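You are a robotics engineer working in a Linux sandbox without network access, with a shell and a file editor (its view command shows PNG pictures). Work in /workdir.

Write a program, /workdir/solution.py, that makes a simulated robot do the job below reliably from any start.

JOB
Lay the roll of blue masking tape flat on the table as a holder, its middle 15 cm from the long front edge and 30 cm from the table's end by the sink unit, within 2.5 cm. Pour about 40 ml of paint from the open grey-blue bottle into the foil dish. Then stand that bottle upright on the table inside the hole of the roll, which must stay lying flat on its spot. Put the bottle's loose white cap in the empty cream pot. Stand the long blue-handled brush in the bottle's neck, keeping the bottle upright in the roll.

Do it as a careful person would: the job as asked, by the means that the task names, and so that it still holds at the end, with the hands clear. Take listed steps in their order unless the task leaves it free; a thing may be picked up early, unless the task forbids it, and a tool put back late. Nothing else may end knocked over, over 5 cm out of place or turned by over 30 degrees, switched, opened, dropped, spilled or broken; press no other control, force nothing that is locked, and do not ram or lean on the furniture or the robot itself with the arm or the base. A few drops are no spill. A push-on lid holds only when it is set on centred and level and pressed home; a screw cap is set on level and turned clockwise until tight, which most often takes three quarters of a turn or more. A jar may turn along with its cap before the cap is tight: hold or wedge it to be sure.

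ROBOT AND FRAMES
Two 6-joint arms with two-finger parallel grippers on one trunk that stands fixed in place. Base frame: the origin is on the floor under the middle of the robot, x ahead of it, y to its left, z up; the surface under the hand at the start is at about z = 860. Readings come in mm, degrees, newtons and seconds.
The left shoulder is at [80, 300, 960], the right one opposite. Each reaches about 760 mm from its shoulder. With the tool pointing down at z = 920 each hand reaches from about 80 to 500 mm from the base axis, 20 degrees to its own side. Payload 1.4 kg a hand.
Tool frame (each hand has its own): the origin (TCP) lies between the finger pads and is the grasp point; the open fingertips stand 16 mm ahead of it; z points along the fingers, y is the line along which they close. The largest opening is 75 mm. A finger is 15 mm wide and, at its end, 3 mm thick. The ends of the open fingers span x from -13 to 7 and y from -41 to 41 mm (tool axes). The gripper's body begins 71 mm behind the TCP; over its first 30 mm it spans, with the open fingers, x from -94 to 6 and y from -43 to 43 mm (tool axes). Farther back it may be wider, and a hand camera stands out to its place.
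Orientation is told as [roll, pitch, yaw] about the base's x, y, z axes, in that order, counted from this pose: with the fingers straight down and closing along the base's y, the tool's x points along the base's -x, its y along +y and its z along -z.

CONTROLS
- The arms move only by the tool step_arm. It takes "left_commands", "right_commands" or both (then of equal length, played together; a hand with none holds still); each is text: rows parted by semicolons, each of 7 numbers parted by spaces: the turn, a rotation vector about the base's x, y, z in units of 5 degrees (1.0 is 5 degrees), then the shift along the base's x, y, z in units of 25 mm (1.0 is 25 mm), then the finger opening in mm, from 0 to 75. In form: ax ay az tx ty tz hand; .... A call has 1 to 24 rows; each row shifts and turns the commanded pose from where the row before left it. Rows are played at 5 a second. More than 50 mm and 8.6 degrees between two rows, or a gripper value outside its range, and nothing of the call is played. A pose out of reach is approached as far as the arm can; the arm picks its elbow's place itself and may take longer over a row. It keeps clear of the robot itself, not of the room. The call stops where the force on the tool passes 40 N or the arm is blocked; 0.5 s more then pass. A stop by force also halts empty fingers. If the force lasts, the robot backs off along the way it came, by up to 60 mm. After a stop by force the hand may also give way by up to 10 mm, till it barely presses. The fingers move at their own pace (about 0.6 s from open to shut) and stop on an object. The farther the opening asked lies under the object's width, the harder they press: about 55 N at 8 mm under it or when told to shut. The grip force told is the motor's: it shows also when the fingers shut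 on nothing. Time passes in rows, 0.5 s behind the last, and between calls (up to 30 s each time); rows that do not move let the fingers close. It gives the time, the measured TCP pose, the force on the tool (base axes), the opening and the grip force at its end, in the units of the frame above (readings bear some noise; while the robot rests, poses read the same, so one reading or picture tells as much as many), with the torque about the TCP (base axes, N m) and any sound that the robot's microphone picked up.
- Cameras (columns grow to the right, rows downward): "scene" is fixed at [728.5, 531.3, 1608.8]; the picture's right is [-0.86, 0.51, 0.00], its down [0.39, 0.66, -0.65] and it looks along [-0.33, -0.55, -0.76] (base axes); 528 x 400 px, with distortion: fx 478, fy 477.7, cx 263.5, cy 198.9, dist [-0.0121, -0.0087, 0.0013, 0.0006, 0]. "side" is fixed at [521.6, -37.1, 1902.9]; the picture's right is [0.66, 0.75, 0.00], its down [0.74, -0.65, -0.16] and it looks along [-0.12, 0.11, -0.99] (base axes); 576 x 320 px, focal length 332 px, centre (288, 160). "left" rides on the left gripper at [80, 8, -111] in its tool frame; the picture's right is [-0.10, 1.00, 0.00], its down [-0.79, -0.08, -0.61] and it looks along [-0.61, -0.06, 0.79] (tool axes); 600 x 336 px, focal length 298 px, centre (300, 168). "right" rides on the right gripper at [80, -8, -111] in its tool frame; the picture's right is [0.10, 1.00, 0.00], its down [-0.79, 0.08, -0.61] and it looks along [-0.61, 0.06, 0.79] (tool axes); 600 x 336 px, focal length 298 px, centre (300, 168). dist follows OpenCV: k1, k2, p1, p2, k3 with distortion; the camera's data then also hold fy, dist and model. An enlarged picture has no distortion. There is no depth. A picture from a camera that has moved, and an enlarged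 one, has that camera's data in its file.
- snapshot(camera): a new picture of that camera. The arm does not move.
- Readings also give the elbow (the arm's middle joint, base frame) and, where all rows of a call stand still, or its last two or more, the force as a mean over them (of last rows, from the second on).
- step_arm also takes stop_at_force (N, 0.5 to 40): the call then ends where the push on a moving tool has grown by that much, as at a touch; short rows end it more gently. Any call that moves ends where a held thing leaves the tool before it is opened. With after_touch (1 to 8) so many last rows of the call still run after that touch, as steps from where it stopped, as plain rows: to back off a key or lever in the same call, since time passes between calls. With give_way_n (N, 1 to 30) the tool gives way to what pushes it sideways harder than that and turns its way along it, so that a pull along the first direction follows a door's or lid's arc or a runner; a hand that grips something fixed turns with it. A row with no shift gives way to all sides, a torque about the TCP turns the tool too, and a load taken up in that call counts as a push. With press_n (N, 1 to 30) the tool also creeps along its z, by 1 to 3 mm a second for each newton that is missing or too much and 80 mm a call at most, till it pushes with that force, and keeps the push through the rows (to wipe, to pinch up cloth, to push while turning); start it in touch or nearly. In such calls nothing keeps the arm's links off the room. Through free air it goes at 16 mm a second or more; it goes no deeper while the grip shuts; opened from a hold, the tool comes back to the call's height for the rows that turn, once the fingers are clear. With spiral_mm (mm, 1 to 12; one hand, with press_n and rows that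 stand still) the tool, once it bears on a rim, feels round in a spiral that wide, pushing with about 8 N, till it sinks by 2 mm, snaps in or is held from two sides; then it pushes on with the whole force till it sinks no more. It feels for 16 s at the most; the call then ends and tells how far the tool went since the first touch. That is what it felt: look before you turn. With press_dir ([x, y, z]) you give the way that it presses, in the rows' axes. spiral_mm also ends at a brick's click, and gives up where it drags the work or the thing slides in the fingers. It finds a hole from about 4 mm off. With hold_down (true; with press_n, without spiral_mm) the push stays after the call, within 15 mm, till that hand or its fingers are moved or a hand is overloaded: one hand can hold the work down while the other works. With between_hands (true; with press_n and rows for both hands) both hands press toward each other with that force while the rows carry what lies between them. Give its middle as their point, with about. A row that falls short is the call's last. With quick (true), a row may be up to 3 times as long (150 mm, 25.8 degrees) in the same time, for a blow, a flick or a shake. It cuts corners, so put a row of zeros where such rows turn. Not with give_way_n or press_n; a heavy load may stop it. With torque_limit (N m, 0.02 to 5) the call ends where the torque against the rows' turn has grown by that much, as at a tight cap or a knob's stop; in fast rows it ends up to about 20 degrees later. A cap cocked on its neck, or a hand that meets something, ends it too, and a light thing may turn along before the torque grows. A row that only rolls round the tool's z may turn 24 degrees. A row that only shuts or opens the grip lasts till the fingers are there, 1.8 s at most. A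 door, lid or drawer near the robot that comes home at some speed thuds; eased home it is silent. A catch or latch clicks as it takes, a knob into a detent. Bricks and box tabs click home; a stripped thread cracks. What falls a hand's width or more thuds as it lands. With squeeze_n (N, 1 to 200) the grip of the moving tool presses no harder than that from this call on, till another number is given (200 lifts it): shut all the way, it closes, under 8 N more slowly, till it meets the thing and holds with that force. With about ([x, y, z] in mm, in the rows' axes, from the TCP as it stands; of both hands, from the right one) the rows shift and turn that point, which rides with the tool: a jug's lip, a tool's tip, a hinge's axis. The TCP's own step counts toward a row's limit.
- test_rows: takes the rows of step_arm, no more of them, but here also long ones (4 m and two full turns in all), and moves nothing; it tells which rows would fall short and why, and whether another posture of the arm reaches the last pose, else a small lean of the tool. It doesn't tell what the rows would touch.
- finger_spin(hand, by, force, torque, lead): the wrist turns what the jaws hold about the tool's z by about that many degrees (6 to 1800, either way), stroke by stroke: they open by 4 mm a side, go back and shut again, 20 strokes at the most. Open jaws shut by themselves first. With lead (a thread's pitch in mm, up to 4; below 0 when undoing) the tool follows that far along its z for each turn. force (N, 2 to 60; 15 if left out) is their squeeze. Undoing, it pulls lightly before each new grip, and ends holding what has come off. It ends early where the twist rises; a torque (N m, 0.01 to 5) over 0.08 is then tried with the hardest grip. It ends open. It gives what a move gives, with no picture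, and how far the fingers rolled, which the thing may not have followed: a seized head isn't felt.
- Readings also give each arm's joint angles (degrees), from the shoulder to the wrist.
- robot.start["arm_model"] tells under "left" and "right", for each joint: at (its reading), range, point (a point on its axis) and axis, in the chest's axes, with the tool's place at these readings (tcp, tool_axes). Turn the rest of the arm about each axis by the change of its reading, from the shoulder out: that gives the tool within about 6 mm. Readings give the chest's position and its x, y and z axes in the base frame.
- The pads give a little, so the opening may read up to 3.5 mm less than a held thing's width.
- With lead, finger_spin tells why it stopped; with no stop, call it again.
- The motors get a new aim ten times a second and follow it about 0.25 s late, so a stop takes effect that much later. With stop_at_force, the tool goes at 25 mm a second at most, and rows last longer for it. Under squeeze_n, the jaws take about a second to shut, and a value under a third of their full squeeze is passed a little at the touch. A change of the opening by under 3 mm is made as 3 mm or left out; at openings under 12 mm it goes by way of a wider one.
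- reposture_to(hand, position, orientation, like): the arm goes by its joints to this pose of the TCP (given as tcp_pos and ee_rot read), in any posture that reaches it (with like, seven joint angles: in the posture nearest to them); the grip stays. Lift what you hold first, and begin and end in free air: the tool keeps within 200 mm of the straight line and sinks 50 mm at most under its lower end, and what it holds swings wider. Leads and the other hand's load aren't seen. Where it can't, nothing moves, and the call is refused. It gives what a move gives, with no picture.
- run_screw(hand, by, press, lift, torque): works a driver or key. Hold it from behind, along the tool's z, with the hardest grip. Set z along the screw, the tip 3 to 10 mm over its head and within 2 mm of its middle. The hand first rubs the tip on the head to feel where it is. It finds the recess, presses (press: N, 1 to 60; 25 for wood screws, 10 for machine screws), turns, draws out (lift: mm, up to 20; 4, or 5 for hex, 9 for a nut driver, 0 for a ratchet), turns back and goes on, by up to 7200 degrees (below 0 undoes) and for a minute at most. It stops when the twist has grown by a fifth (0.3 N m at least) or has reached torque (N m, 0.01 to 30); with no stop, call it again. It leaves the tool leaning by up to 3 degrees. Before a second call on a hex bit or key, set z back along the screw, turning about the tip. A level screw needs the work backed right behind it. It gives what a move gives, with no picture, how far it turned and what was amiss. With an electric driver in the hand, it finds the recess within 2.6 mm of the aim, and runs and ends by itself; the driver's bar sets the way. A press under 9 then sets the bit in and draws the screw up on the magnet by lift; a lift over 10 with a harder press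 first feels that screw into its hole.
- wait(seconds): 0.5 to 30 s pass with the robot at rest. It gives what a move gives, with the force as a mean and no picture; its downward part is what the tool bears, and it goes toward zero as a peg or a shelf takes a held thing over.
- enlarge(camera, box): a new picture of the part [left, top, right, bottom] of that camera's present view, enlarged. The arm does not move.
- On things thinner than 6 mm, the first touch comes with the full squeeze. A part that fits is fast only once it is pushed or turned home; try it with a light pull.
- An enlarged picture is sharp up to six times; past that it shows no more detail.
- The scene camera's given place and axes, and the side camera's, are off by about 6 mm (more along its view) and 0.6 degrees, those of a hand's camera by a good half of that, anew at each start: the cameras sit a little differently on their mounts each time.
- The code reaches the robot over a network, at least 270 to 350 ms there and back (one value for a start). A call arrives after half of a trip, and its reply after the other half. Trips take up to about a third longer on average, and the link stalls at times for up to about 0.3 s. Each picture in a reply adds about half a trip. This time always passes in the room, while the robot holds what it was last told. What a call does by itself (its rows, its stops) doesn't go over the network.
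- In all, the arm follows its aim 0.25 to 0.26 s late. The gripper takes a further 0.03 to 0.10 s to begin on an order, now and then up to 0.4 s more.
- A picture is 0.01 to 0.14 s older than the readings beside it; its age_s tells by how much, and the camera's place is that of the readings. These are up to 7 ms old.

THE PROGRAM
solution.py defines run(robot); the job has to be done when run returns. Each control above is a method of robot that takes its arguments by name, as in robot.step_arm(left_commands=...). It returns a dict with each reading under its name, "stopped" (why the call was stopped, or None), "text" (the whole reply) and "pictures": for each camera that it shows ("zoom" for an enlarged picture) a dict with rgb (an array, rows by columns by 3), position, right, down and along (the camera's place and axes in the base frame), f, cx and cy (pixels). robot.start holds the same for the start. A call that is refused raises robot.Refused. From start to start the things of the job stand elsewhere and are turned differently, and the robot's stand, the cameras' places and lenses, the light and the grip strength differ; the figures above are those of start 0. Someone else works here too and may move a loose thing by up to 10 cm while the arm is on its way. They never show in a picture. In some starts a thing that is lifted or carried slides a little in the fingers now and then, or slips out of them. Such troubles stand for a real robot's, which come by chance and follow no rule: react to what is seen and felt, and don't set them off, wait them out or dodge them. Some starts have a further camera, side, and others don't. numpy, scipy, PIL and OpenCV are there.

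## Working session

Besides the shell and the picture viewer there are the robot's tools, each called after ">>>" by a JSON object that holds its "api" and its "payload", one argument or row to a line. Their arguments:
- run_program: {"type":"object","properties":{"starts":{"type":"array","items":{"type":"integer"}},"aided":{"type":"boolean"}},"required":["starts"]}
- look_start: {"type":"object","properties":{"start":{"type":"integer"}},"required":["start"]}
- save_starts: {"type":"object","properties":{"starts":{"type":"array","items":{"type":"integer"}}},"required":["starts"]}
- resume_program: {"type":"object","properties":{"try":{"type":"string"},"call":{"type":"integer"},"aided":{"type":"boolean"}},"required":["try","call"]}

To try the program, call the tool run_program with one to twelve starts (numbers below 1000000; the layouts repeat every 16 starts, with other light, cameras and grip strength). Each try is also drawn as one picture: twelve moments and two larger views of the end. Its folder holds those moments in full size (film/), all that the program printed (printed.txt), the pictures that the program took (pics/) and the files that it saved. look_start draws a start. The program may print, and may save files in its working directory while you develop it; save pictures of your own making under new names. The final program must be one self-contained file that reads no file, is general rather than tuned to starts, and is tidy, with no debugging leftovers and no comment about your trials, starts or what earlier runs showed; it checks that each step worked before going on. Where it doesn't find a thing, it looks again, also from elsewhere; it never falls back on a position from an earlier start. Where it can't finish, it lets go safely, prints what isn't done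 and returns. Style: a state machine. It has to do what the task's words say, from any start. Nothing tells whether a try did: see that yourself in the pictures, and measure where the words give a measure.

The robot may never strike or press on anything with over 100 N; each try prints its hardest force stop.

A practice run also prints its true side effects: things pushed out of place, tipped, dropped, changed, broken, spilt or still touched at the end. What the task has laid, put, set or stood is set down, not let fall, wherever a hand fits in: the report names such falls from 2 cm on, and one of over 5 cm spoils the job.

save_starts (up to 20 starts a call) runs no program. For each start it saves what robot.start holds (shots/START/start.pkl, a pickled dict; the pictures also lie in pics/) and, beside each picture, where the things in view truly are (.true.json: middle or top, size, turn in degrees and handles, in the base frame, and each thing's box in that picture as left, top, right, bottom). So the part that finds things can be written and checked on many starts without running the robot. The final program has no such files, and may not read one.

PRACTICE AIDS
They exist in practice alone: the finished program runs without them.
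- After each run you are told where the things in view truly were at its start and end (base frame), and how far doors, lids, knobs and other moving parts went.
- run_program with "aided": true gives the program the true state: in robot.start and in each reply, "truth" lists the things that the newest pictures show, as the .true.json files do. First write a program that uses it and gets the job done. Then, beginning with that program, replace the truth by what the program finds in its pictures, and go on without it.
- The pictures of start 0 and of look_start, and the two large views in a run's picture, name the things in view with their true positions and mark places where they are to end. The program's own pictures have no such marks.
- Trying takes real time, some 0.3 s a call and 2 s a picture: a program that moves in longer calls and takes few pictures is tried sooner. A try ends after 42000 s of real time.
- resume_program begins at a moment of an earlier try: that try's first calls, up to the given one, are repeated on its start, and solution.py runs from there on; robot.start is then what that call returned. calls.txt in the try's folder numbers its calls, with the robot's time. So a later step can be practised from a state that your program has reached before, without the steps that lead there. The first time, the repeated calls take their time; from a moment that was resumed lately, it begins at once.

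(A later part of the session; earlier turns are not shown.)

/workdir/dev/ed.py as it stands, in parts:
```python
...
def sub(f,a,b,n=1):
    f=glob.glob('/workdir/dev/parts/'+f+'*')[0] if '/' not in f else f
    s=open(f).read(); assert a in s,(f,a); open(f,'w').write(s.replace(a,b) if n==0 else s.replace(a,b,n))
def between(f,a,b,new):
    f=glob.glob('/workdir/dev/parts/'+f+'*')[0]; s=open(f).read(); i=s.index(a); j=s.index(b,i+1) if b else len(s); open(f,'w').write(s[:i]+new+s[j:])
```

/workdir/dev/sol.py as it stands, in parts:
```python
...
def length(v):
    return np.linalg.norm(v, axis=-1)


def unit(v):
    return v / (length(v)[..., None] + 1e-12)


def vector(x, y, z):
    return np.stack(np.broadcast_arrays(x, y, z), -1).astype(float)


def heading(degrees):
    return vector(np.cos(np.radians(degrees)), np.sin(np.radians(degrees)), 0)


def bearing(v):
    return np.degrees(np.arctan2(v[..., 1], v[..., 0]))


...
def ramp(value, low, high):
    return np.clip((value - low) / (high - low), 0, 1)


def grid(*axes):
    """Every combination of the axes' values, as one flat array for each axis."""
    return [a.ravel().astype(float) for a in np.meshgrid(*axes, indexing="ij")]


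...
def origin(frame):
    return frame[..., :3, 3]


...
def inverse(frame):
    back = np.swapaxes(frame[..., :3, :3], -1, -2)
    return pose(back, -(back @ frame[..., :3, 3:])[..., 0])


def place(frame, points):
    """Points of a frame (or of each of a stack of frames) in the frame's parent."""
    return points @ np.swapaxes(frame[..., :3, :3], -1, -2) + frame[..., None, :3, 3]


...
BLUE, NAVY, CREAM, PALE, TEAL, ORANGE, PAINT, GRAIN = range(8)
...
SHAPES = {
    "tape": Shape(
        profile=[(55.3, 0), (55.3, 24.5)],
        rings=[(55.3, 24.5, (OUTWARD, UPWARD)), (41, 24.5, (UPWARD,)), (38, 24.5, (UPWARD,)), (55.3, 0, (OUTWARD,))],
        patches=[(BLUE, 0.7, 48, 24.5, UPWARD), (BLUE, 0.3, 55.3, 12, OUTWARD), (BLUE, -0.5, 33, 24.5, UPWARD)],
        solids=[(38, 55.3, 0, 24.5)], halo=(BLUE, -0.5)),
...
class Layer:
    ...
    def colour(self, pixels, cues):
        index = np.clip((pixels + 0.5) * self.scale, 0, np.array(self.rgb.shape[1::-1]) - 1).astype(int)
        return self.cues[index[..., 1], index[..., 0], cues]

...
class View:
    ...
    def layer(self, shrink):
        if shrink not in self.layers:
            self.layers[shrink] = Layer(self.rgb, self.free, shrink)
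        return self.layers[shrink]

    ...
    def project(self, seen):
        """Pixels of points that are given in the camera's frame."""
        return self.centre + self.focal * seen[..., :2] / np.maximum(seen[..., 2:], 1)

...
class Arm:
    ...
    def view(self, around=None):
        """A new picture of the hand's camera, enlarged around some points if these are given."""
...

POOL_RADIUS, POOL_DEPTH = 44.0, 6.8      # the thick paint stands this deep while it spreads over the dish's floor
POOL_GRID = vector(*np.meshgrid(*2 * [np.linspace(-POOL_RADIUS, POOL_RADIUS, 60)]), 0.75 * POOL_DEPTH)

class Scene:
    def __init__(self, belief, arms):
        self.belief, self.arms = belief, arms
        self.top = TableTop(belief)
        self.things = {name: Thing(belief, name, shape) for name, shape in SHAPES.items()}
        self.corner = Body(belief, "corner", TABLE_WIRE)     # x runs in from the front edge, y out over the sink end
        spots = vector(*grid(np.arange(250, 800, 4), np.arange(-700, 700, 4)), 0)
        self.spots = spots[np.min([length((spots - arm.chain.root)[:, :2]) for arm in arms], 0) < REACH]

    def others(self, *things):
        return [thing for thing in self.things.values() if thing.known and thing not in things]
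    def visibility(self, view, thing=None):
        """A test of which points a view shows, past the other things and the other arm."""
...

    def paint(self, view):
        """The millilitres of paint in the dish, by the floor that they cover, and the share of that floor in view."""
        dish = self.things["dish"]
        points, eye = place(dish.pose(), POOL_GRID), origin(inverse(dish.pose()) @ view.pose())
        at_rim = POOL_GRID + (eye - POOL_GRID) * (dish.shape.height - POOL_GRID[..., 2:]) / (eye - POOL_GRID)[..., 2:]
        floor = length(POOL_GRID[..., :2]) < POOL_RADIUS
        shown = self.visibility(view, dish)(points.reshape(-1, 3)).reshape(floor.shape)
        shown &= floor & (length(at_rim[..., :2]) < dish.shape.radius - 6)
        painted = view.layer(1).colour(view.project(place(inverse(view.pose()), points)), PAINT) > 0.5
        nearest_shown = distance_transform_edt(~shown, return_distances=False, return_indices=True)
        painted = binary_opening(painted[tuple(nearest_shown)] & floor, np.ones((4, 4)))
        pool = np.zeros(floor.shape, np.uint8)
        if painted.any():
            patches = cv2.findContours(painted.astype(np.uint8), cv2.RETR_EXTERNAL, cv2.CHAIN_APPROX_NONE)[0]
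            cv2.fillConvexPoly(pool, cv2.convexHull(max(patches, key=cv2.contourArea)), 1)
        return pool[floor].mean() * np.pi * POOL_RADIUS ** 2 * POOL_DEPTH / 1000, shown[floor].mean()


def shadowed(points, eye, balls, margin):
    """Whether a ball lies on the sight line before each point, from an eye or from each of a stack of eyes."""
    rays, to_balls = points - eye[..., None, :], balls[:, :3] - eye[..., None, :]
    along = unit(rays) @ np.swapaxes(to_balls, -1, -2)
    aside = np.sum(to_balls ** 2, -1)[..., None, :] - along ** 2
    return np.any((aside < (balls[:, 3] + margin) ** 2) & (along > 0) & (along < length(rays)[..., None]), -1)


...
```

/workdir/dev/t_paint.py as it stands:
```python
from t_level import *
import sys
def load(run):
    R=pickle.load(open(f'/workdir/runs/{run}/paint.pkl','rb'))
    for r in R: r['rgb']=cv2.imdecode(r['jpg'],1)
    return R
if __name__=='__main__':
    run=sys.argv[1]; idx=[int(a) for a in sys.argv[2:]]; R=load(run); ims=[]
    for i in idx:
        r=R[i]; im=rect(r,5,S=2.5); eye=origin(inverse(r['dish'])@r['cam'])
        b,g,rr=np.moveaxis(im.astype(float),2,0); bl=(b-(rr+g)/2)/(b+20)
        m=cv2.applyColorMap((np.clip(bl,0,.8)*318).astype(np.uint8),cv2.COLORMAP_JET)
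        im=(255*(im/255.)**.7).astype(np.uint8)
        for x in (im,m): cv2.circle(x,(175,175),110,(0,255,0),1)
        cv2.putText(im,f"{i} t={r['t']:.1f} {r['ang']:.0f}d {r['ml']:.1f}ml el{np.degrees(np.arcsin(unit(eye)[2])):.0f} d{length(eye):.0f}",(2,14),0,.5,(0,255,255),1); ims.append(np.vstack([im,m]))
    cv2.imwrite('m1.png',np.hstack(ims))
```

View /workdir/dev/m1.png

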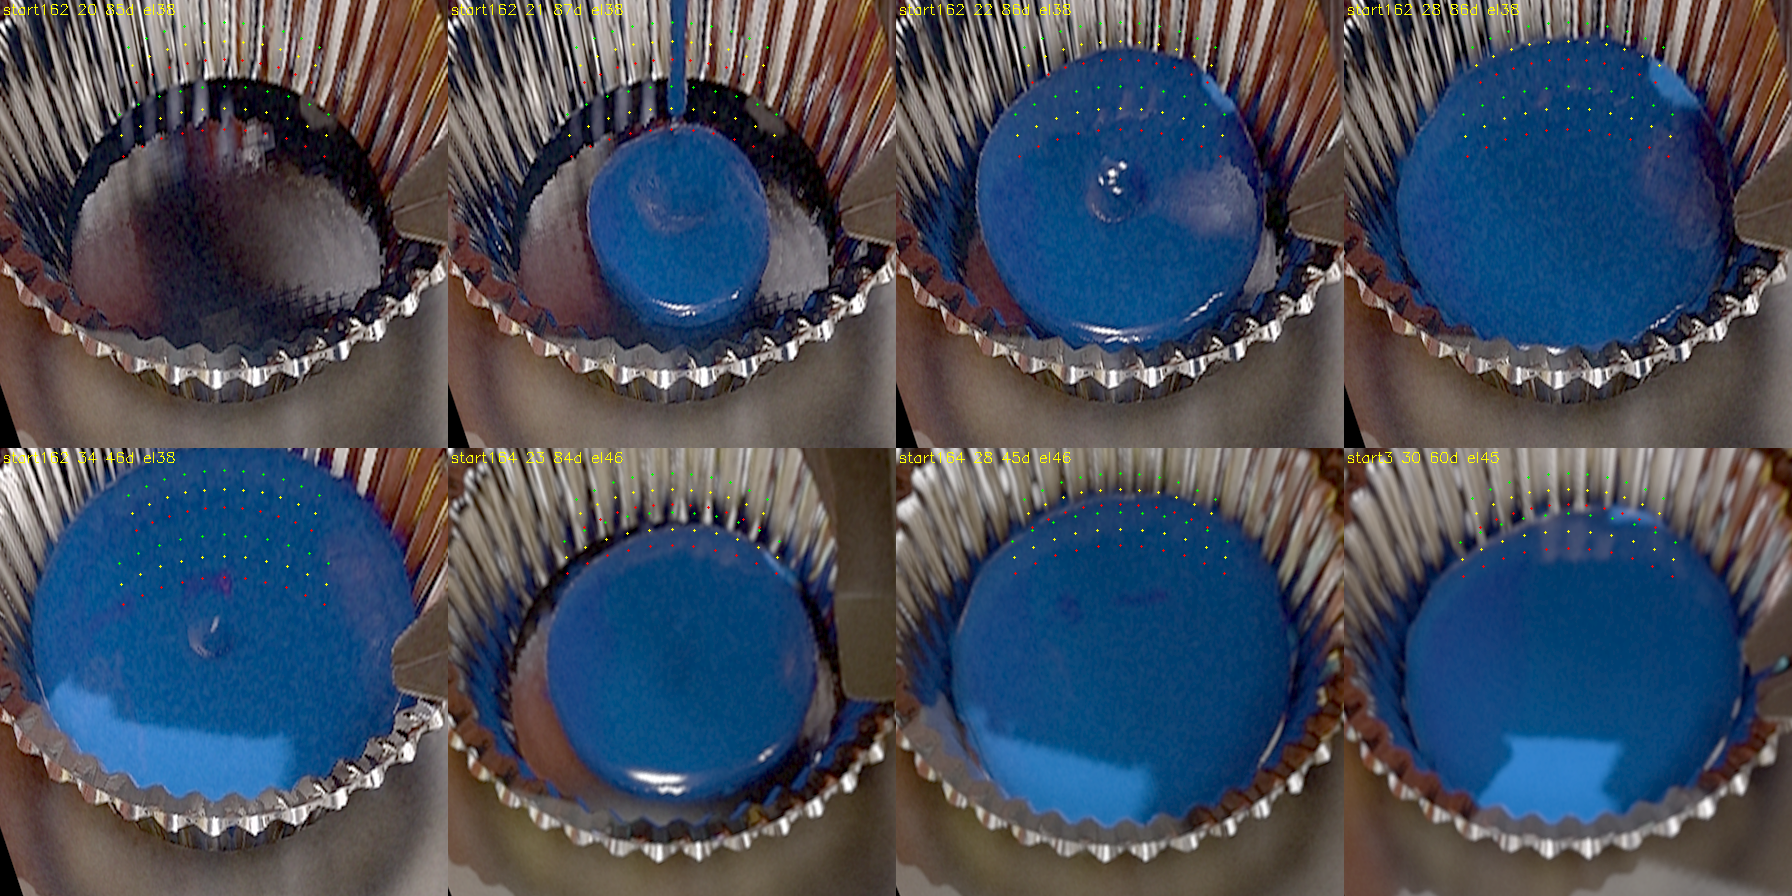

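```bash
cd /workdir/dev; tail -45 ../runs/016_start3/solution.py | cut -c1-220; ls ../runs/016_start3 ../runs/016_start3/film; tail -5 ../runs/016_start3/printed.txt | cut -c1-300
```

```text
    except Exception: _tb.print_exc(file=_sys.stdout); print(_tb.format_exc()[-400:],file=real)
    finally: _save(); _sys.stdout.close(); _sys.stdout=real
    print(''.join(l for l in open('out.txt') if not l.startswith(' '))[-700:])

def main(robot):
    job=Job(robot); w=job.worker; sc=job.scene; job.survey(); bottle,dish=job.bottle,job.dish
    opts=partial(to_pour,sc)
    arm=w.pick(bottle,bottle_handling(),[w.right],opts); left=w.left
    w.check_load(arm,arm.view())
    plan=w.plan_for(arm,opts); w.travel(arm,plan.way[0]); arm.settle()
    d,s=(v[plan.index] for v in pour_ways(sc,arm)); print('dir',d,s); s=s-bearing(axis_of(arm.grip_pose,2))
    OFF=[np.eye(4)]
    def Q(a): return arm.chain.joints(OFF[0]@tipped(sc,d,s,np.array(a,float))@arm.grip_pose)
    qw=arm.chain.joints(shift(-80*heading(d))@plan.way[0]); cw=qw-arm.true_joints(np.zeros(6))-arm.mass*arm.sag(qw)
    arm.move(qw[None],15)
    w.go_to_see(left,dish.outline(),[dish],300,55)
    sc.review(left.view(),dish); sc.follow(left.view(dish.outline()),dish)
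    REC=[]; W=[]; rng=np.random.default_rng(0)
    def shot(tag):
        v=left.view(dish.outline()); ang=np.degrees(np.arccos(axis_of(bottle.pose(),2)[2]))
        REC.append(dict(tag=tag,k='d',rgb=v.rgb,cam=v.pose(),f=v.focal,c=v.centre,dish=dish.pose(),bottle=bottle.pose(),t=robot.t,ang=ang))
        blue=(v.layer(2).cues[...,BLUE]>.5).mean(); print('  ',tag,f't={robot.t:.1f} ang={ang:.1f} blue={blue:.3f}'); _pickle.dump(REC,open('rec.pkl','wb'))
        return blue
    def weigh(tag,n=4):
        arm.move(qw[None],15); shot(tag)
        T=arm.chain.tool(cw); before=inverse(arm.command)@arm.chain.tool(arm.sent)
        r=robot.reposture_to(hand='right',position=origin(T).tolist(),orientation=Rotation.from_matrix((T@inverse(TOOL_DOWN))[:3,:3]).as_euler('xyz',degrees=True).tolist(),like=robot.log[-2][2]['right_joint angles']); ar
        e=[]
        for k in range(2*n):
            sg=1-2*(k%2); c=cw+[0,0,0,rng.uniform(-.3,.3),0,0]
            arm.send(c+sg*np.outer([1,1,.75,.5,.25,0,0,0,0],[0,-1.2,-1.4,2.5,0,0])); r=robot.log[-1][2]
            tool,pts,ax=arm.chain.forward(arm.q); F=np.array(r['right_ft_force']); M=np.array(r['right_ft_torque'])
            tq=np.sum(ax*(M+np.cross((origin(tool)-pts)/1000,F)),1)
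            e.append(np.r_[arm.q-c,tq]); W.append(dict(tag=tag,sg=sg,c=c,q=arm.q,tq=tq,r=r,sag=arm.sag(qw)))
        e=np.array(e); g=arm.sag(qw); p=(e[::2]+e[1::2])/2
        print(tag,'g by J2,J3,J4',(1000*p[:,1:4]/g[1:4]).mean(0).round(),'J4',(1000*p[:,3]/g[3]).round(),'tq4',(p[:,9]/np.radians(g[3])*100).round()); _pickle.dump(W,open('w.pkl','wb'))
    weigh('up_a'); weigh('up_b')
    a=72.
    for pulse in range(6):
        arm.move(Q([0,20,40,60,a]),15); b0=shot(f'p{pulse}a{a:.0f}')
        for k in range(14):
            a+=1.5 if pulse==0 else 1; arm.drive(Q([a,a]))
            if shot(f'p{pulse}a{a:.0f}')>b0+.008 or (pulse>0 and k>=3): break
        arm.move(Q([60]),25); arm.move(Q([40,20,0]),15); weigh(f'up{pulse}'); a-=3
    OFF[0]=shift(-170*heading(d)); arm.move(Q([0,20,40,60,a+3]),15); arm.move(Q([a+8]),2); robot.wait(seconds=3); arm.move(Q([60,40,20,0]),15); weigh('spilt_a'); weigh('spilt_b')
../runs/016_start3:
calls.txt
crops0.jpg
film
film.png
log.pkl
out.txt
pics
printed.txt
rec.pkl
solution.py
w.pkl

../runs/016_start3/film:
00_0s.png
01_27s.png
02_59s.png
03_96s.png
04_124s.png
05_156s.png
06_209s.png
07_262s.png
08_331s.png
09_407s.png
10_539s.png
11_641s.png
up4 g by J2,J3,J4 [160. 170. 196.] J4 [212. 212. 173. 186.] tq4 [260. 129. 248.  73.]
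up5 g by J2,J3,J4 [157. 183. 201.] J4 [206. 211. 200. 186.] tq4 [268. 216. 160. 211.]
spilt_a g by J2,J3,J4 [130. 121. 104.] J4 [ 94. 106. 125.  90.] tq4 [ 64.  45. 156.  88.]
spilt_b g by J2,J3,J4 [ 90. 140.  94.] J4 [101.  64. 103. 108.] tq4 [110. 100. 111. 149.]
```

```bash
cd /workdir/dev; grep -v "^  " ../runs/016_start3/out.txt | cut -c1-160; grep "^   p\|^   up\|^   sp" ../runs/016_start3/out.txt | tr '\n' ';' | sed 's/  */ /g' | cut -c1-2500; python - <<'E'
import pickle,cv2,numpy as np
R=pickle.load(open('/workdir/runs/016_start3/rec.pkl','rb')); r=R[-1]
a=cv2.imread('/workdir/runs/016_start3/film/11_641s.png'); print(a.shape)
b=np.ascontiguousarray(r['rgb'][...,::-1]); b=cv2.resize(b,None,fx=a.shape[0]/b.shape[0],fy=a.shape[0]/b.shape[0])
cv2.imwrite('m1.png',np.hstack([a,b]))
E
```

```text
dir 99.39910166558339 -75.0
up_a g by J2,J3,J4 [289. 302. 245.] J4 [244. 242. 233. 260.] tq4 [368. 256. 299. 273.]
up_b g by J2,J3,J4 [269. 314. 246.] J4 [232. 255. 252. 244.] tq4 [242. 265. 290. 295.]
up0 g by J2,J3,J4 [232. 194. 221.] J4 [250. 230. 186. 216.] tq4 [188. 299. 280. 299.]
up1 g by J2,J3,J4 [203. 273. 185.] J4 [172. 176. 193. 201.] tq4 [146. 134. 178. 207.]
up2 g by J2,J3,J4 [211. 179. 179.] J4 [162. 169. 178. 207.] tq4 [221. 256. 161. 173.]
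up3 g by J2,J3,J4 [193. 249. 159.] J4 [151. 149. 151. 184.] tq4 [206. 246. 242. 160.]
up4 g by J2,J3,J4 [160. 170. 196.] J4 [212. 212. 173. 186.] tq4 [260. 129. 248.  73.]
up5 g by J2,J3,J4 [157. 183. 201.] J4 [206. 211. 200. 186.] tq4 [268. 216. 160. 211.]
spilt_a g by J2,J3,J4 [130. 121. 104.] J4 [ 94. 106. 125.  90.] tq4 [ 64.  45. 156.  88.]
spilt_b g by J2,J3,J4 [ 90. 140.  94.] J4 [101.  64. 103. 108.] tq4 [110. 100. 111. 149.]
 up_a t=124.1 ang=1.8 blue=0.024; up_b t=148.8 ang=1.4 blue=0.024; p0a72 t=185.1 ang=71.5 blue=0.000; p0a74 t=186.9 ang=73.2 blue=0.000; p0a75 t=188.8 ang=74.5 blue=0.000; p0a76 t=190.6 ang=75.9 blue=0.000; p0a78 t=192.4 ang=77.7 blue=0.000; p0a80 t=194.2 ang=79.0 blue=0.000; p0a81 t=196.1 ang=80.8 blue=0.000; p0a82 t=197.9 ang=82.1 blue=0.000; p0a84 t=199.8 ang=83.5 blue=0.000; p0a86 t=201.6 ang=85.0 blue=0.000; p0a87 t=203.5 ang=86.6 blue=0.001; p0a88 t=205.5 ang=88.2 blue=0.004; p0a90 t=207.3 ang=89.7 blue=0.006; p0a92 t=209.2 ang=91.4 blue=0.011; up0 t=224.9 ang=2.1 blue=0.164; p1a88 t=262.1 ang=88.4 blue=0.016; p1a90 t=264.0 ang=89.4 blue=0.014; p1a90 t=265.8 ang=90.5 blue=0.014; p1a92 t=267.7 ang=91.4 blue=0.011; p1a92 t=269.6 ang=92.4 blue=0.011; up1 t=285.2 ang=2.3 blue=0.164; p2a90 t=323.1 ang=89.3 blue=0.015; p2a90 t=324.9 ang=90.3 blue=0.013; p2a92 t=326.8 ang=91.7 blue=0.012; p2a92 t=328.6 ang=92.6 blue=0.010; p2a94 t=330.5 ang=93.6 blue=0.010; up2 t=346.3 ang=2.8 blue=0.174; p3a90 t=384.2 ang=90.3 blue=0.015; p3a92 t=386.1 ang=91.4 blue=0.014; p3a92 t=387.9 ang=92.5 blue=0.011; p3a94 t=389.8 ang=93.4 blue=0.011; p3a94 t=391.6 ang=94.1 blue=0.011; up3 t=407.3 ang=2.6 blue=0.174; p4a92 t=445.0 ang=91.3 blue=0.014; p4a92 t=446.9 ang=92.6 blue=0.012; p4a94 t=448.8 ang=93.5 blue=0.010; p4a94 t=450.6 ang=94.4 blue=0.010; p4a96 t=452.5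 ang=95.4 blue=0.008; up4 t=468.1 ang=2.6 blue=0.174; p5a92 t=505.9 ang=92.2 blue=0.012; p5a94 t=507.7 ang=93.6 blue=0.010; p5a94 t=509.8 ang=94.3 blue=0.009; p5a96 t=511.6 ang=95.5 blue=0.009; p5a96 t=513.5 ang=96.5 blue=0.007; up5 t=529.2 ang=2.5 blue=0.174; spilt_a t=593.6 ang=3.4 blue=0.187; spilt_b t=618.1 ang=3.0 blue=0.184;
(400, 640, 3)
```

View /workdir/runs/016_start3/film.png

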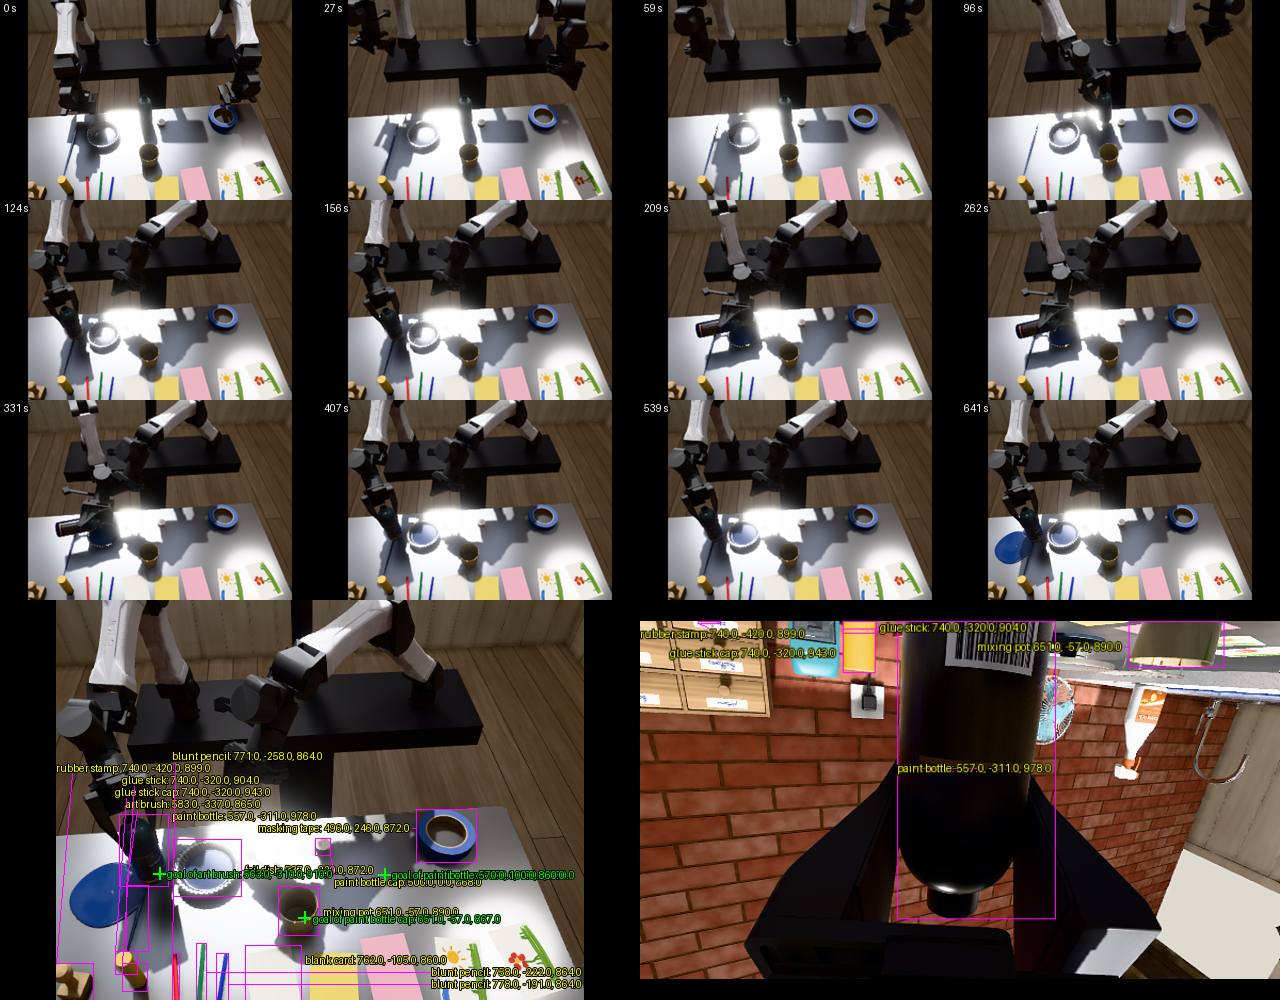

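```bash
cd /workdir/dev
cat t_plan.py; sed -n 78,92p parts/40_things.py; cat ed.py; cat parts/20_belief.py | sed -n 45,94p
```

```text
from dbg import *
import json
def setup(n,move={}):
    st=pickle.load(open(f'/workdir/shots/{n}/start.pkl','rb')); job=Job(Fake(st)); sc=job.scene; T={}
    for f in glob.glob(f'/workdir/shots/{n}/pics/*.true.json'):
        for t in json.load(open(f))['things']: T[t['name']]=t
    for k,v in NAMES.items():
        th=sc.things[k]; th.rest(sc.top,th.resting_pose(np.array(T[v]['centre'])+move.get(k,0),T[v]['yaw']),1)
    c=np.array(T['steel table']['top'])+[-460,700,-860]; sc.corner.attach(sc.top,shift(c),[0,0,.1,1,1,0])
    for a in job.worker.arms:
        a.q=a.aim=a.chain.joints(posture(a,*PARKED)); a.gap=0; a.way_out=[]
    return job
def rest(job,th,p): th.rest(job.scene.top,th.resting_pose(p),1)
def show(p): return f"{p.score:6.1f} {p.way[0].side[0] if p else '-'}"
def trial(job):
    w=job.worker; sc=job.scene; out=[]
    def step(th,*uses):
        t0=time.time(); p=w.best_grip(th,*uses); s=f'{th.name} {show(p)}'
        if p.score<AWKWARD:
            poses,merits,ease=w.handy_places(th,uses); q=w.best_grip(th,lambda _,g:to_set_down(sc,th,poses,g,merits)); s+=f' [ease {ease:.1f} move {show(q)}]'
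        out.append(s+f' {time.time()-t0:.0f}s')
    step(job.tape,job.on_spot); rest(job,job.tape,job.spot)
    step(job.bottle,partial(to_pour,sc),job.in_roll); rest(job,job.bottle,job.spot)
    step(job.cap,partial(into_pot,sc)); job.cap.attach(job.pot,shift(4*Z),np.zeros(6))
    step(job.brush,partial(into_bottle,sc))
    return ' | '.join(out)
if __name__=='__main__':
    for n in (map(int,sys.argv[1:]) if sys.argv[1:] else range(16)): print(n,trial(setup(n)),flush=True)
                 (ORANGE, 0.2, 25.3, 14.4, OUTWARD), (PALE, -0.3, 25.3, 90, OUTWARD)],
        solids=[(0, 25.5, 0, 126), (0, 11.5, 120, 146)], halo=(TEAL, -0.2)),
    "dish": Shape(
        profile=[(42.5, 0), (60.5, 24)],
        rings=[(60.5, 24, (UPWARD,))],
        patches=[(GRAIN, 0.5, 51, 12, 143), (GRAIN, 0.5, 58, 24, UPWARD), (BLUE, -0.3, 57, 23, UPWARD),
                 (CREAM, -0.3, 57, 23, UPWARD)],
        ribs=[(48, 8, 143), (53, 15, 143)],
        solids=[(0, 61, 0, 24)], halo=(GRAIN, -0.8), floor=(2.0, 1.5, 0.04)),
    "cap": Shape(
        profile=[(15, 0), (15, 17)],
        rings=[(15, 17, (OUTWARD, UPWARD)), (15, 0, (OUTWARD,))],
        patches=[(PALE, 0.5, 11, 17, UPWARD), (PALE, 0.2, 4, 17, UPWARD), (PALE, 0.3, 15, 9, OUTWARD)],
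        solids=[(0, 15.3, 0, 17)], halo=(PALE, -0.9), floor=(2.0, 0.4, 0.025)),
    "pot": Shape(
import glob
def sub(f,a,b,n=1):
    f=glob.glob('/workdir/dev/parts/'+f+'*')[0] if '/' not in f else f
    s=open(f).read(); assert a in s,(f,a); open(f,'w').write(s.replace(a,b) if n==0 else s.replace(a,b,n))
def between(f,a,b,new):
    f=glob.glob('/workdir/dev/parts/'+f+'*')[0]; s=open(f).read(); i=s.index(a); j=s.index(b,i+1) if b else len(s); open(f,'w').write(s[:i]+new+s[j:])
        self.covariance -= link @ information @ np.linalg.solve(np.eye(6) + spread @ information, link.T)
        self.covariance = (self.covariance + self.covariance.T) / 2


class TableTop:
    """The level plane that resting things stand on."""

    def __init__(self, belief):
        self.belief = belief
        belief.reset("height", [2.0])

    @property
    def height(self):
        return TABLE_HEIGHT + self.belief["height"][0]

    def pose(self):
        return shift(self.height * Z)

    def errors(self, frame):
        return {"height": adjoint(np.eye(4), frame)[:, 5:]}


class Body:
    """A frame that rides on a carrier (the table top or a hand) and is known up to a twist."""

    def __init__(self, belief, name, shape=None):
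        self.belief, self.name, self.shape, self.carrier, self.offset = belief, name, shape, None, None

    @property
    def known(self):
        return self.carrier is not None

    @property
    def middle(self):
        return place(self.pose(), self.shape.height / 2 * Z[None])[0]

    def attach(self, carrier, offset, sigma):
        self.carrier, self.offset = carrier, offset
        self.belief.reset(self.name, sigma)

    def local(self):
        return self.offset @ twist(self.belief[self.name])

    def pose(self):
        return self.carrier.pose() @ self.local()

    def errors(self, frame):
        return {**self.carrier.errors(frame), self.name: adjoint(self.pose(), frame)}
```

```bash
cd /workdir/dev; sed -n 82,260p parts/50_vision.py
```

```text
        """1 where an edge with that normal runs through a pixel, -1 where one runs across it."""
        doubled = np.stack([normals[..., 0] ** 2 - normals[..., 1] ** 2, 2 * normals[..., 0] * normals[..., 1]], -1)
        return np.sum(self.read(outlines, pixels) * doubled, -1)

    def edges(self, image, pixels, normals, window):
        """How far along each normal the likeliest edge of a map lies, and how strong it is."""
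        steps = np.arange(-window - 2, window + 3)
        along = normals[:, None, ::-1] * [1, -1]
        cut = sum(self.read(image, pixels[:, None] + self.shrink * (steps[:, None] * normals[:, None] + aside * along))
                  for aside in (-1.5, 0, 1.5)) / 3
        slope = length((cut[:, 2:] - cut[:, :-2]).reshape(len(cut), len(steps) - 2, -1))
        before, here, after = slope[:, :-2], slope[:, 1:-1], slope[:, 2:]
        merit = ((here >= before) & (here > after)) * np.minimum(here, 20) * np.exp(-(steps[2:-2] / window) ** 2)
        best = np.arange(len(cut)), merit.argmax(1)
        fraction = (before - after)[best] / np.minimum(2 * (before - 2 * here + after)[best], -1e-6)
        return (steps[2:-2][best[1]] + np.clip(fraction, -0.5, 0.5)) * self.shrink, here[best] * (merit[best] > 0)


class View:
    """A picture of a hand's camera, with the posture that it was taken in."""

    def __init__(self, picture, arm, gap=None):
        self.arm, self.rgb, self.focal = arm, picture["rgb"], picture["f"]
        self.centre = np.array([picture["cx"], picture["cy"]]) - 0.5
        self.size = np.array(self.rgb.shape[1::-1])
        self.q = arm.chain.joints(camera_pose(picture) @ inverse(arm.camera.offset))
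        self.free = self.past_fingers(arm.gap if gap is None else gap)
        self.layers = {}

    def past_fingers(self, gap):
        """The pixels that the hand itself does not hide."""
        pieces = [finger[k:k + 2].reshape(-1, 3) for finger in finger_corners(gap) for k in range(len(finger) - 1)]
        pieces.append(vector(*grid([-94, 7], [-60, 60], [-66, -90])))
        hidden = np.zeros(self.rgb.shape[:2], np.uint8)
        for piece in pieces:
            pixels = self.project(place(inverse(self.arm.camera.local()), piece))
            cv2.fillConvexPoly(hidden, cv2.convexHull(pixels.astype(np.int32)), 1)
        free = cv2.distanceTransform(1 - hidden, cv2.DIST_L2, 3) > 0.025 * self.focal
        return np.pad(free[2:-2, 2:-2], 2)

    def layer(self, shrink):
        if shrink not in self.layers:
            self.layers[shrink] = Layer(self.rgb, self.free, shrink)
        return self.layers[shrink]

    def layer_for(self, distance, pixels_per_mm):
        return self.layer(int(np.clip(round(self.focal / distance / pixels_per_mm), 1, 6)))

    def pose(self):
        return self.arm.pose(self.q) @ self.arm.camera.local()

    def errors(self, frame):
        return {**self.arm.errors(frame, self.q), self.arm.camera.name: adjoint(self.pose(), frame)}

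    def project(self, seen):
        """Pixels of points that are given in the camera's frame."""
        return self.centre + self.focal * seen[..., :2] / np.maximum(seen[..., 2:], 1)

    def frames(self, seen, border=3, past_fingers=True):
        """Whether points that are given in the camera's frame lie in the picture."""
        pixels = self.project(seen)
        index = np.clip(np.round(pixels), 0, self.size - 1).astype(int)
        inside = (seen[..., 2] > 30) & np.all(np.abs(pixels - self.size / 2) < self.size / 2 - border, -1)
        return inside & (self.free[index[..., 1], index[..., 0]] | (not past_fingers))

    def shows(self, points, past_fingers=True):
        """Whether points of the room lie in the picture."""
        return self.frames(place(inverse(self.pose()), points), past_fingers=past_fingers)

    def edge_pixels(self, relative, points, tangents):
        """Pixels and normals of edge points of a frame whose pose from the camera is `relative`."""
        pixels = self.project(place(relative, points))
        along = unit(self.project(place(relative, points + 0.1 * tangents)) - pixels)
        return pixels, along[..., ::-1] * [1, -1]

    def pixel_motion(self, relative, points):
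        """How the pixels of points move with a twist of their frame, by point, pixel axis and twist axis."""
        nudged = place(relative @ twist(0.01 * np.eye(6)), points)
        return np.moveaxis(self.project(nudged) - self.project(place(relative, points)), 0, -1) / 0.01


class Fit:
    """The twist that lays a shape best onto a picture, given its expected pose and the spread of that."""

    def __init__(self, view, shape, expected, spread, visible):
        self.view, self.shape, self.visible, self.spread = view, shape, visible, spread
        self.expected, self.relative = expected, inverse(view.pose()) @ expected
        self.distance = length(place(self.relative, shape.height / 2 * Z[None])[0])
        self.coarse = view.layer_for(self.distance, 1.0)
        self.twist, self.information = np.zeros(6), np.zeros((6, 6))
        self.quality = self.colour = self.outline = 0.0
        self.aim(self.coarse)

    @property
    def pose(self):
        return self.expected @ twist(self.twist)

    def aim(self, layer):
        """Lays out the template for the present twist and notes which parts of it are in plain view."""
        self.now = self.relative @ twist(self.twist)
        step = 3 * layer.shrink * self.distance / self.view.focal
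        self.template = template = self.shape.template(origin(inverse(self.now)), step)
        shown = self.visible(place(self.pose, np.vstack([template.points, template.rib_points, template.spots])))
        self.edge_shown, self.rib_shown, self.spot_shown = np.split(
            shown, np.cumsum([len(template.points), len(template.rib_points)]))
        self.share = self.edge_shown.mean()

    def scores(self, twists):
        """Colour and outline scores (1 is perfect) of the template under each of some further twists."""
        template, view, layer, moved = self.template, self.view, self.coarse, self.now @ twist(twists)

        def agreement(outlines, points, tangents, shown):
            normals = view.edge_pixels(self.now, points[shown], tangents[shown])[1]
            return layer.agreement(outlines, view.project(place(moved, points[shown])), normals).mean(-1)

        outline = agreement(layer.grain_outlines if self.shape.ribs else layer.outlines,
                            template.points, template.tangents, self.edge_shown)
        if self.rib_shown.any():
            outline = (outline + agreement(layer.outlines, template.rib_points, template.rib_tangents, self.rib_shown)) / 2
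        if not len(template.spots):
            return outline, outline
        weights = template.weights * self.spot_shown
        colour = layer.colour(view.project(place(moved, template.spots)), template.cues) @ weights
        return colour / max(weights[weights > 0].sum(), 0.3), outline

    def search(self, spread):
        """Tries twists on grids along the directions of `spread` that move the picture most."""
        variances, directions = np.linalg.eigh(spread)
        root = directions * np.sqrt(np.maximum(variances, 0))
        motion = self.view.pixel_motion(self.now, self.template.points[self.edge_shown]) @ root
        _, pixels, modes = np.linalg.svd(motion.reshape(-1, 6) / np.sqrt(len(motion)), full_matrices=False)
        modes, pixels = modes @ root.T, pixels / self.coarse.shrink + 1e-6
        best = np.zeros(6)
        for pair, reach in (((0, 1), 3.5), ((2, 3), 3), ((0, 1), 1), ((2, 4), 1.5), ((0, 1), 0.4)):
            counts = [int(np.clip(reach * pixels[k] / 1.3, 0 if pixels[k] < 0.4 else 2, 22)) for k in pair]
            trials = np.tile(best, ((2 * counts[0] + 1) * (2 * counts[1] + 1), 1))
            trials[:, pair] += np.transpose(grid(*[np.arange(-n, n + 1) * reach / max(n, 1) for n in counts]))
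            colour, outline = self.scores(trials @ modes)
            best = trials[np.argmax(0.5 * colour + outline - 0.004 * np.sum(trials ** 2, 1))]
        self.twist = self.twist + best @ modes

    def refine(self):
        """Gauss-Newton steps on the distances between the template's edges and the picture's."""
        prior = np.linalg.inv(self.spread)
        fine = self.coarse if self.shape.ribs else self.view.layer_for(self.distance, 3.0)
        for layer, window in ((self.coarse, 4), (self.coarse, 3), (self.coarse, 2), (fine, 3), (fine, 2), (fine, 2)):
            self.aim(layer)
            if self.edge_shown.sum() < 8:
                return
            points = self.template.points[self.edge_shown]
            pixels, normals = self.view.edge_pixels(self.now, points, self.template.tangents[self.edge_shown])
            misses, strengths = layer.edges(40 * layer.grain if self.shape.ribs else layer.lab, pixels, normals, window)
            rows = np.einsum("np,npk->nk", normals, self.view.pixel_motion(self.now, points))
            step = np.zeros(6)
            for _ in range(3):
                left = (misses - rows @ step) / layer.shrink
                weights = ramp(strengths, 1, 10) / (1 + (left / (0.3 * window)) ** 2) / layer.shrink ** 2
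                self.information = rows.T @ (weights[:, None] * rows)
                step = np.linalg.solve(self.information + prior, rows.T @ (weights * misses) - prior @ self.twist)
            self.twist = self.twist + step

    def run(self, spread):
        if self.edge_shown.sum() >= 8 and self.share > 0.15:
            self.search(spread)
            self.refine()
            self.aim(self.coarse)
        if self.edge_shown.sum() >= 8 and self.share > 0.2:
            self.colour, self.outline = (score[0] for score in self.scores(np.zeros((1, 6))))
            self.quality = np.sqrt(max(self.colour, 0) * max(self.outline, 0)) * min(1.0, 0.5 + 0.75 * self.share)
        return self


def likely_poses(view, thing, top, spots, count):
    """The resting poses over some spots of the table at which a picture's colours suit a thing best."""
    shape, to_camera = thing.shape, inverse(view.pose()) @ top.pose()
    eye = origin(inverse(to_camera))
    seen = place(to_camera, spots + min(shape.height / 2, shape.radius) * Z)
    pixels = view.project(seen)
    inside = (seen[:, 2] > 40) & np.all(np.abs(pixels - view.size / 2) < view.size / 2 + 20, -1)
```

```bash
cd /workdir/dev; cp -r parts parts_ctx3; python - <<'E'
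from ed import *
between('60','POOL_RADIUS, POOL_DEPTH','\n\nclass Scene','''# The thick paint spreads over the dish's floor as a round pool of even depth; after that it rises up the wall.
DISH_FLOOR, DISH_FLARE, POOL_DEPTH = 42.0, 0.75, 4.8
POOL_POINTS = vector(*grid(np.arange(-44, 44.1, 1.5), np.arange(-44, 44.1, 1.5)), 0.8 * POOL_DEPTH)
POOL_POINTS = POOL_POINTS[length(POOL_POINTS) < 44]
POOL_CENTRES = vector(*grid(np.arange(-21, 22, 3), np.arange(-21, 22, 3)), 0.8 * POOL_DEPTH)
POOL_LEVELS = np.arange(POOL_DEPTH, 20, 0.1)
''')
between('60','    def paint(self, view):','\n\ndef shadowed','''    def paint(self, view):
        """The millilitres of paint in the dish, and the share of its floor that is in view."""
        dish = self.things["dish"]
        eye, visible = origin(inverse(dish.pose()) @ view.pose()), self.visibility(view, dish)

        def votes(points):
            """For points in the dish's frame: 1 where they look painted, -1 where bare, 0 where they are hidden."""
            at_rim = points + (eye - points) * (dish.shape.height - points[:, 2:]) / (eye - points)[:, 2:]
            points = place(dish.pose(), points)
            painted = view.layer(1).colour(view.project(place(inverse(view.pose()), points)), PAINT)
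            return (2 * painted - 0.99) * (visible(points) & (length(at_rim[:, :2]) < dish.shape.radius - 9))

        floor = votes(POOL_POINTS)
        pools = np.cumsum(floor[np.argsort(cdist(POOL_CENTRES, POOL_POINTS))], 1)
        covered = pools.max(0).argmax() / (len(floor) - 1)
        radii = DISH_FLOOR + DISH_FLARE * POOL_LEVELS
        far_wall = radii[:, None, None] * heading(bearing(-eye) + np.arange(-45, 45.5)) + POOL_LEVELS[:, None, None] * Z
        level = np.cumsum(votes(far_wall.reshape(-1, 3)).reshape(len(radii), -1).sum(1)).argmax()
        volumes = np.pi / 3000 * (radii ** 3 - DISH_FLOOR ** 3) / DISH_FLARE
        bare = (1 - covered) * ramp(POOL_LEVELS[level] - POOL_DEPTH, 2.0, 0.5)
        return volumes[level] - bare * volumes[0], np.mean(floor != 0)
''')
sub('50','self.share = self.edge_shown.mean()','self.share = self.edge_shown.sum() / max(len(self.edge_shown), 1)')
E
cat > t_paint5.py <<'E'
from t_paint import *
class V(View):
    def __init__(s,r): s.rgb=r['rgb']; s.focal=r['f']; s.centre=r['c']; s.size=np.array(s.rgb.shape[1::-1]); s.free=np.ones(s.rgb.shape[:2],bool); s.layers={}; s.r=r
    def pose(s): return s.r['cam']
class D:
    shape=SHAPES['dish']
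    def __init__(s,r): s.r=r
    def pose(s): return s.r['dish']
def est(r):
    sc=Scene.__new__(Scene); sc.things={'dish':D(r)}; sc.visibility=lambda v,t:v.shows
    return sc.paint(V(r))
if __name__=='__main__':
  for run in sys.argv[1:] or ('017_start3','017_start5','018_start160','018_start162','018_start164','018_start166'):
    R=load(run)[:42]; eye=origin(inverse(R[0]['dish'])@R[0]['cam']); t0=time.time(); E=[est(r) for r in R]; print(run,'el',np.degrees(np.arcsin(unit(eye)[2])).round(),length(eye).round(),'share',round(E[0][1],2),round((time.time()-t0)/len(R),2))
    print(' '.join(f"{r['ang']:.0f}:{e[0]:.1f}" for r,e in zip(R,E) if r['ang']>72 or e[0]>1))
  if not sys.argv[1:]:
   for run in ('012_start5','016_start3'):
    R=[r for r in pickle.load(open(f'/workdir/runs/{run}/rec.pkl','rb')) if r['k']=='d' and r['tag'][:2]=='up']; print(run,' '.join(f"{r['tag']}:{est(r)[0]:.1f}" for r in R))
E
python t_paint5.py
```

```text
017_start3 el 45.0 353.0 share 0.9 0.03
74:0.0 75:0.0 76:0.0 78:0.0 80:0.0 81:0.0 83:1.2 83:5.8 82:9.4 82:10.5 83:11.7 83:13.2 84:15.1 84:17.2 84:18.9 85:21.6 85:24.9 60:28.1
017_start5 el 20.0 348.0 share 0.34 0.02
73:0.0 75:0.0 76:0.0 78:0.0 79:0.0 81:0.0 82:0.0 84:0.0 85:5.8 84:14.9 84:19.6 83:21.9 83:23.5 84:24.1 84:25.1 85:26.3 86:30.7 60:40.2
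018_start160 el 53.0 291.0 share 0.97 0.03
73:0.0 75:0.0 76:0.0 78:0.0 79:0.0 81:0.0 82:0.0 84:0.0 86:0.0 87:0.0 89:11.9 88:27.8 45:38.3
018_start162 el 38.0 290.0 share 0.82 0.02
73:0.0 75:0.0 76:0.0 78:0.0 79:0.0 81:0.0 82:0.0 84:0.0 85:0.0 87:9.7 86:20.9 45:30.1 82:32.1 83:31.4 84:32.3 85:32.1 86:31.9 87:32.0 88:32.9 89:43.1 90:51.7 91:61.3 46:65.9
018_start164 el 46.0 357.0 share 0.91 0.03
73:0.0 75:0.0 76:0.0 78:0.0 79:0.0 81:0.0 83:0.0 84:0.0 86:4.3 85:12.3 84:15.8 84:18.4 84:19.9 84:21.5 85:21.5 86:25.7 45:28.4
018_start166 el 28.0 291.0 share 0.64 0.03
73:0.0 75:0.0 76:0.0 78:0.0 79:0.0 81:0.0 82:0.3 84:4.7 83:9.7 83:12.4 84:13.9 84:16.8 85:21.5 85:27.5 85:27.0 86:27.5 86:28.3 88:35.1 89:43.8 89:50.2 91:59.1 92:66.7 93:76.9 94:84.2 95:93.4 96:96.9 97:108.3 99:118.3 99:123.8 100:130.4
012_start5 up0:41.1 up1:46.0 up2:47.4 up3:57.6
016_start3 up_a:0.0 up_b:0.0 up0:62.8 up1:62.8 up2:84.2 up3:85.1 up4:84.2 up5:86.7
```

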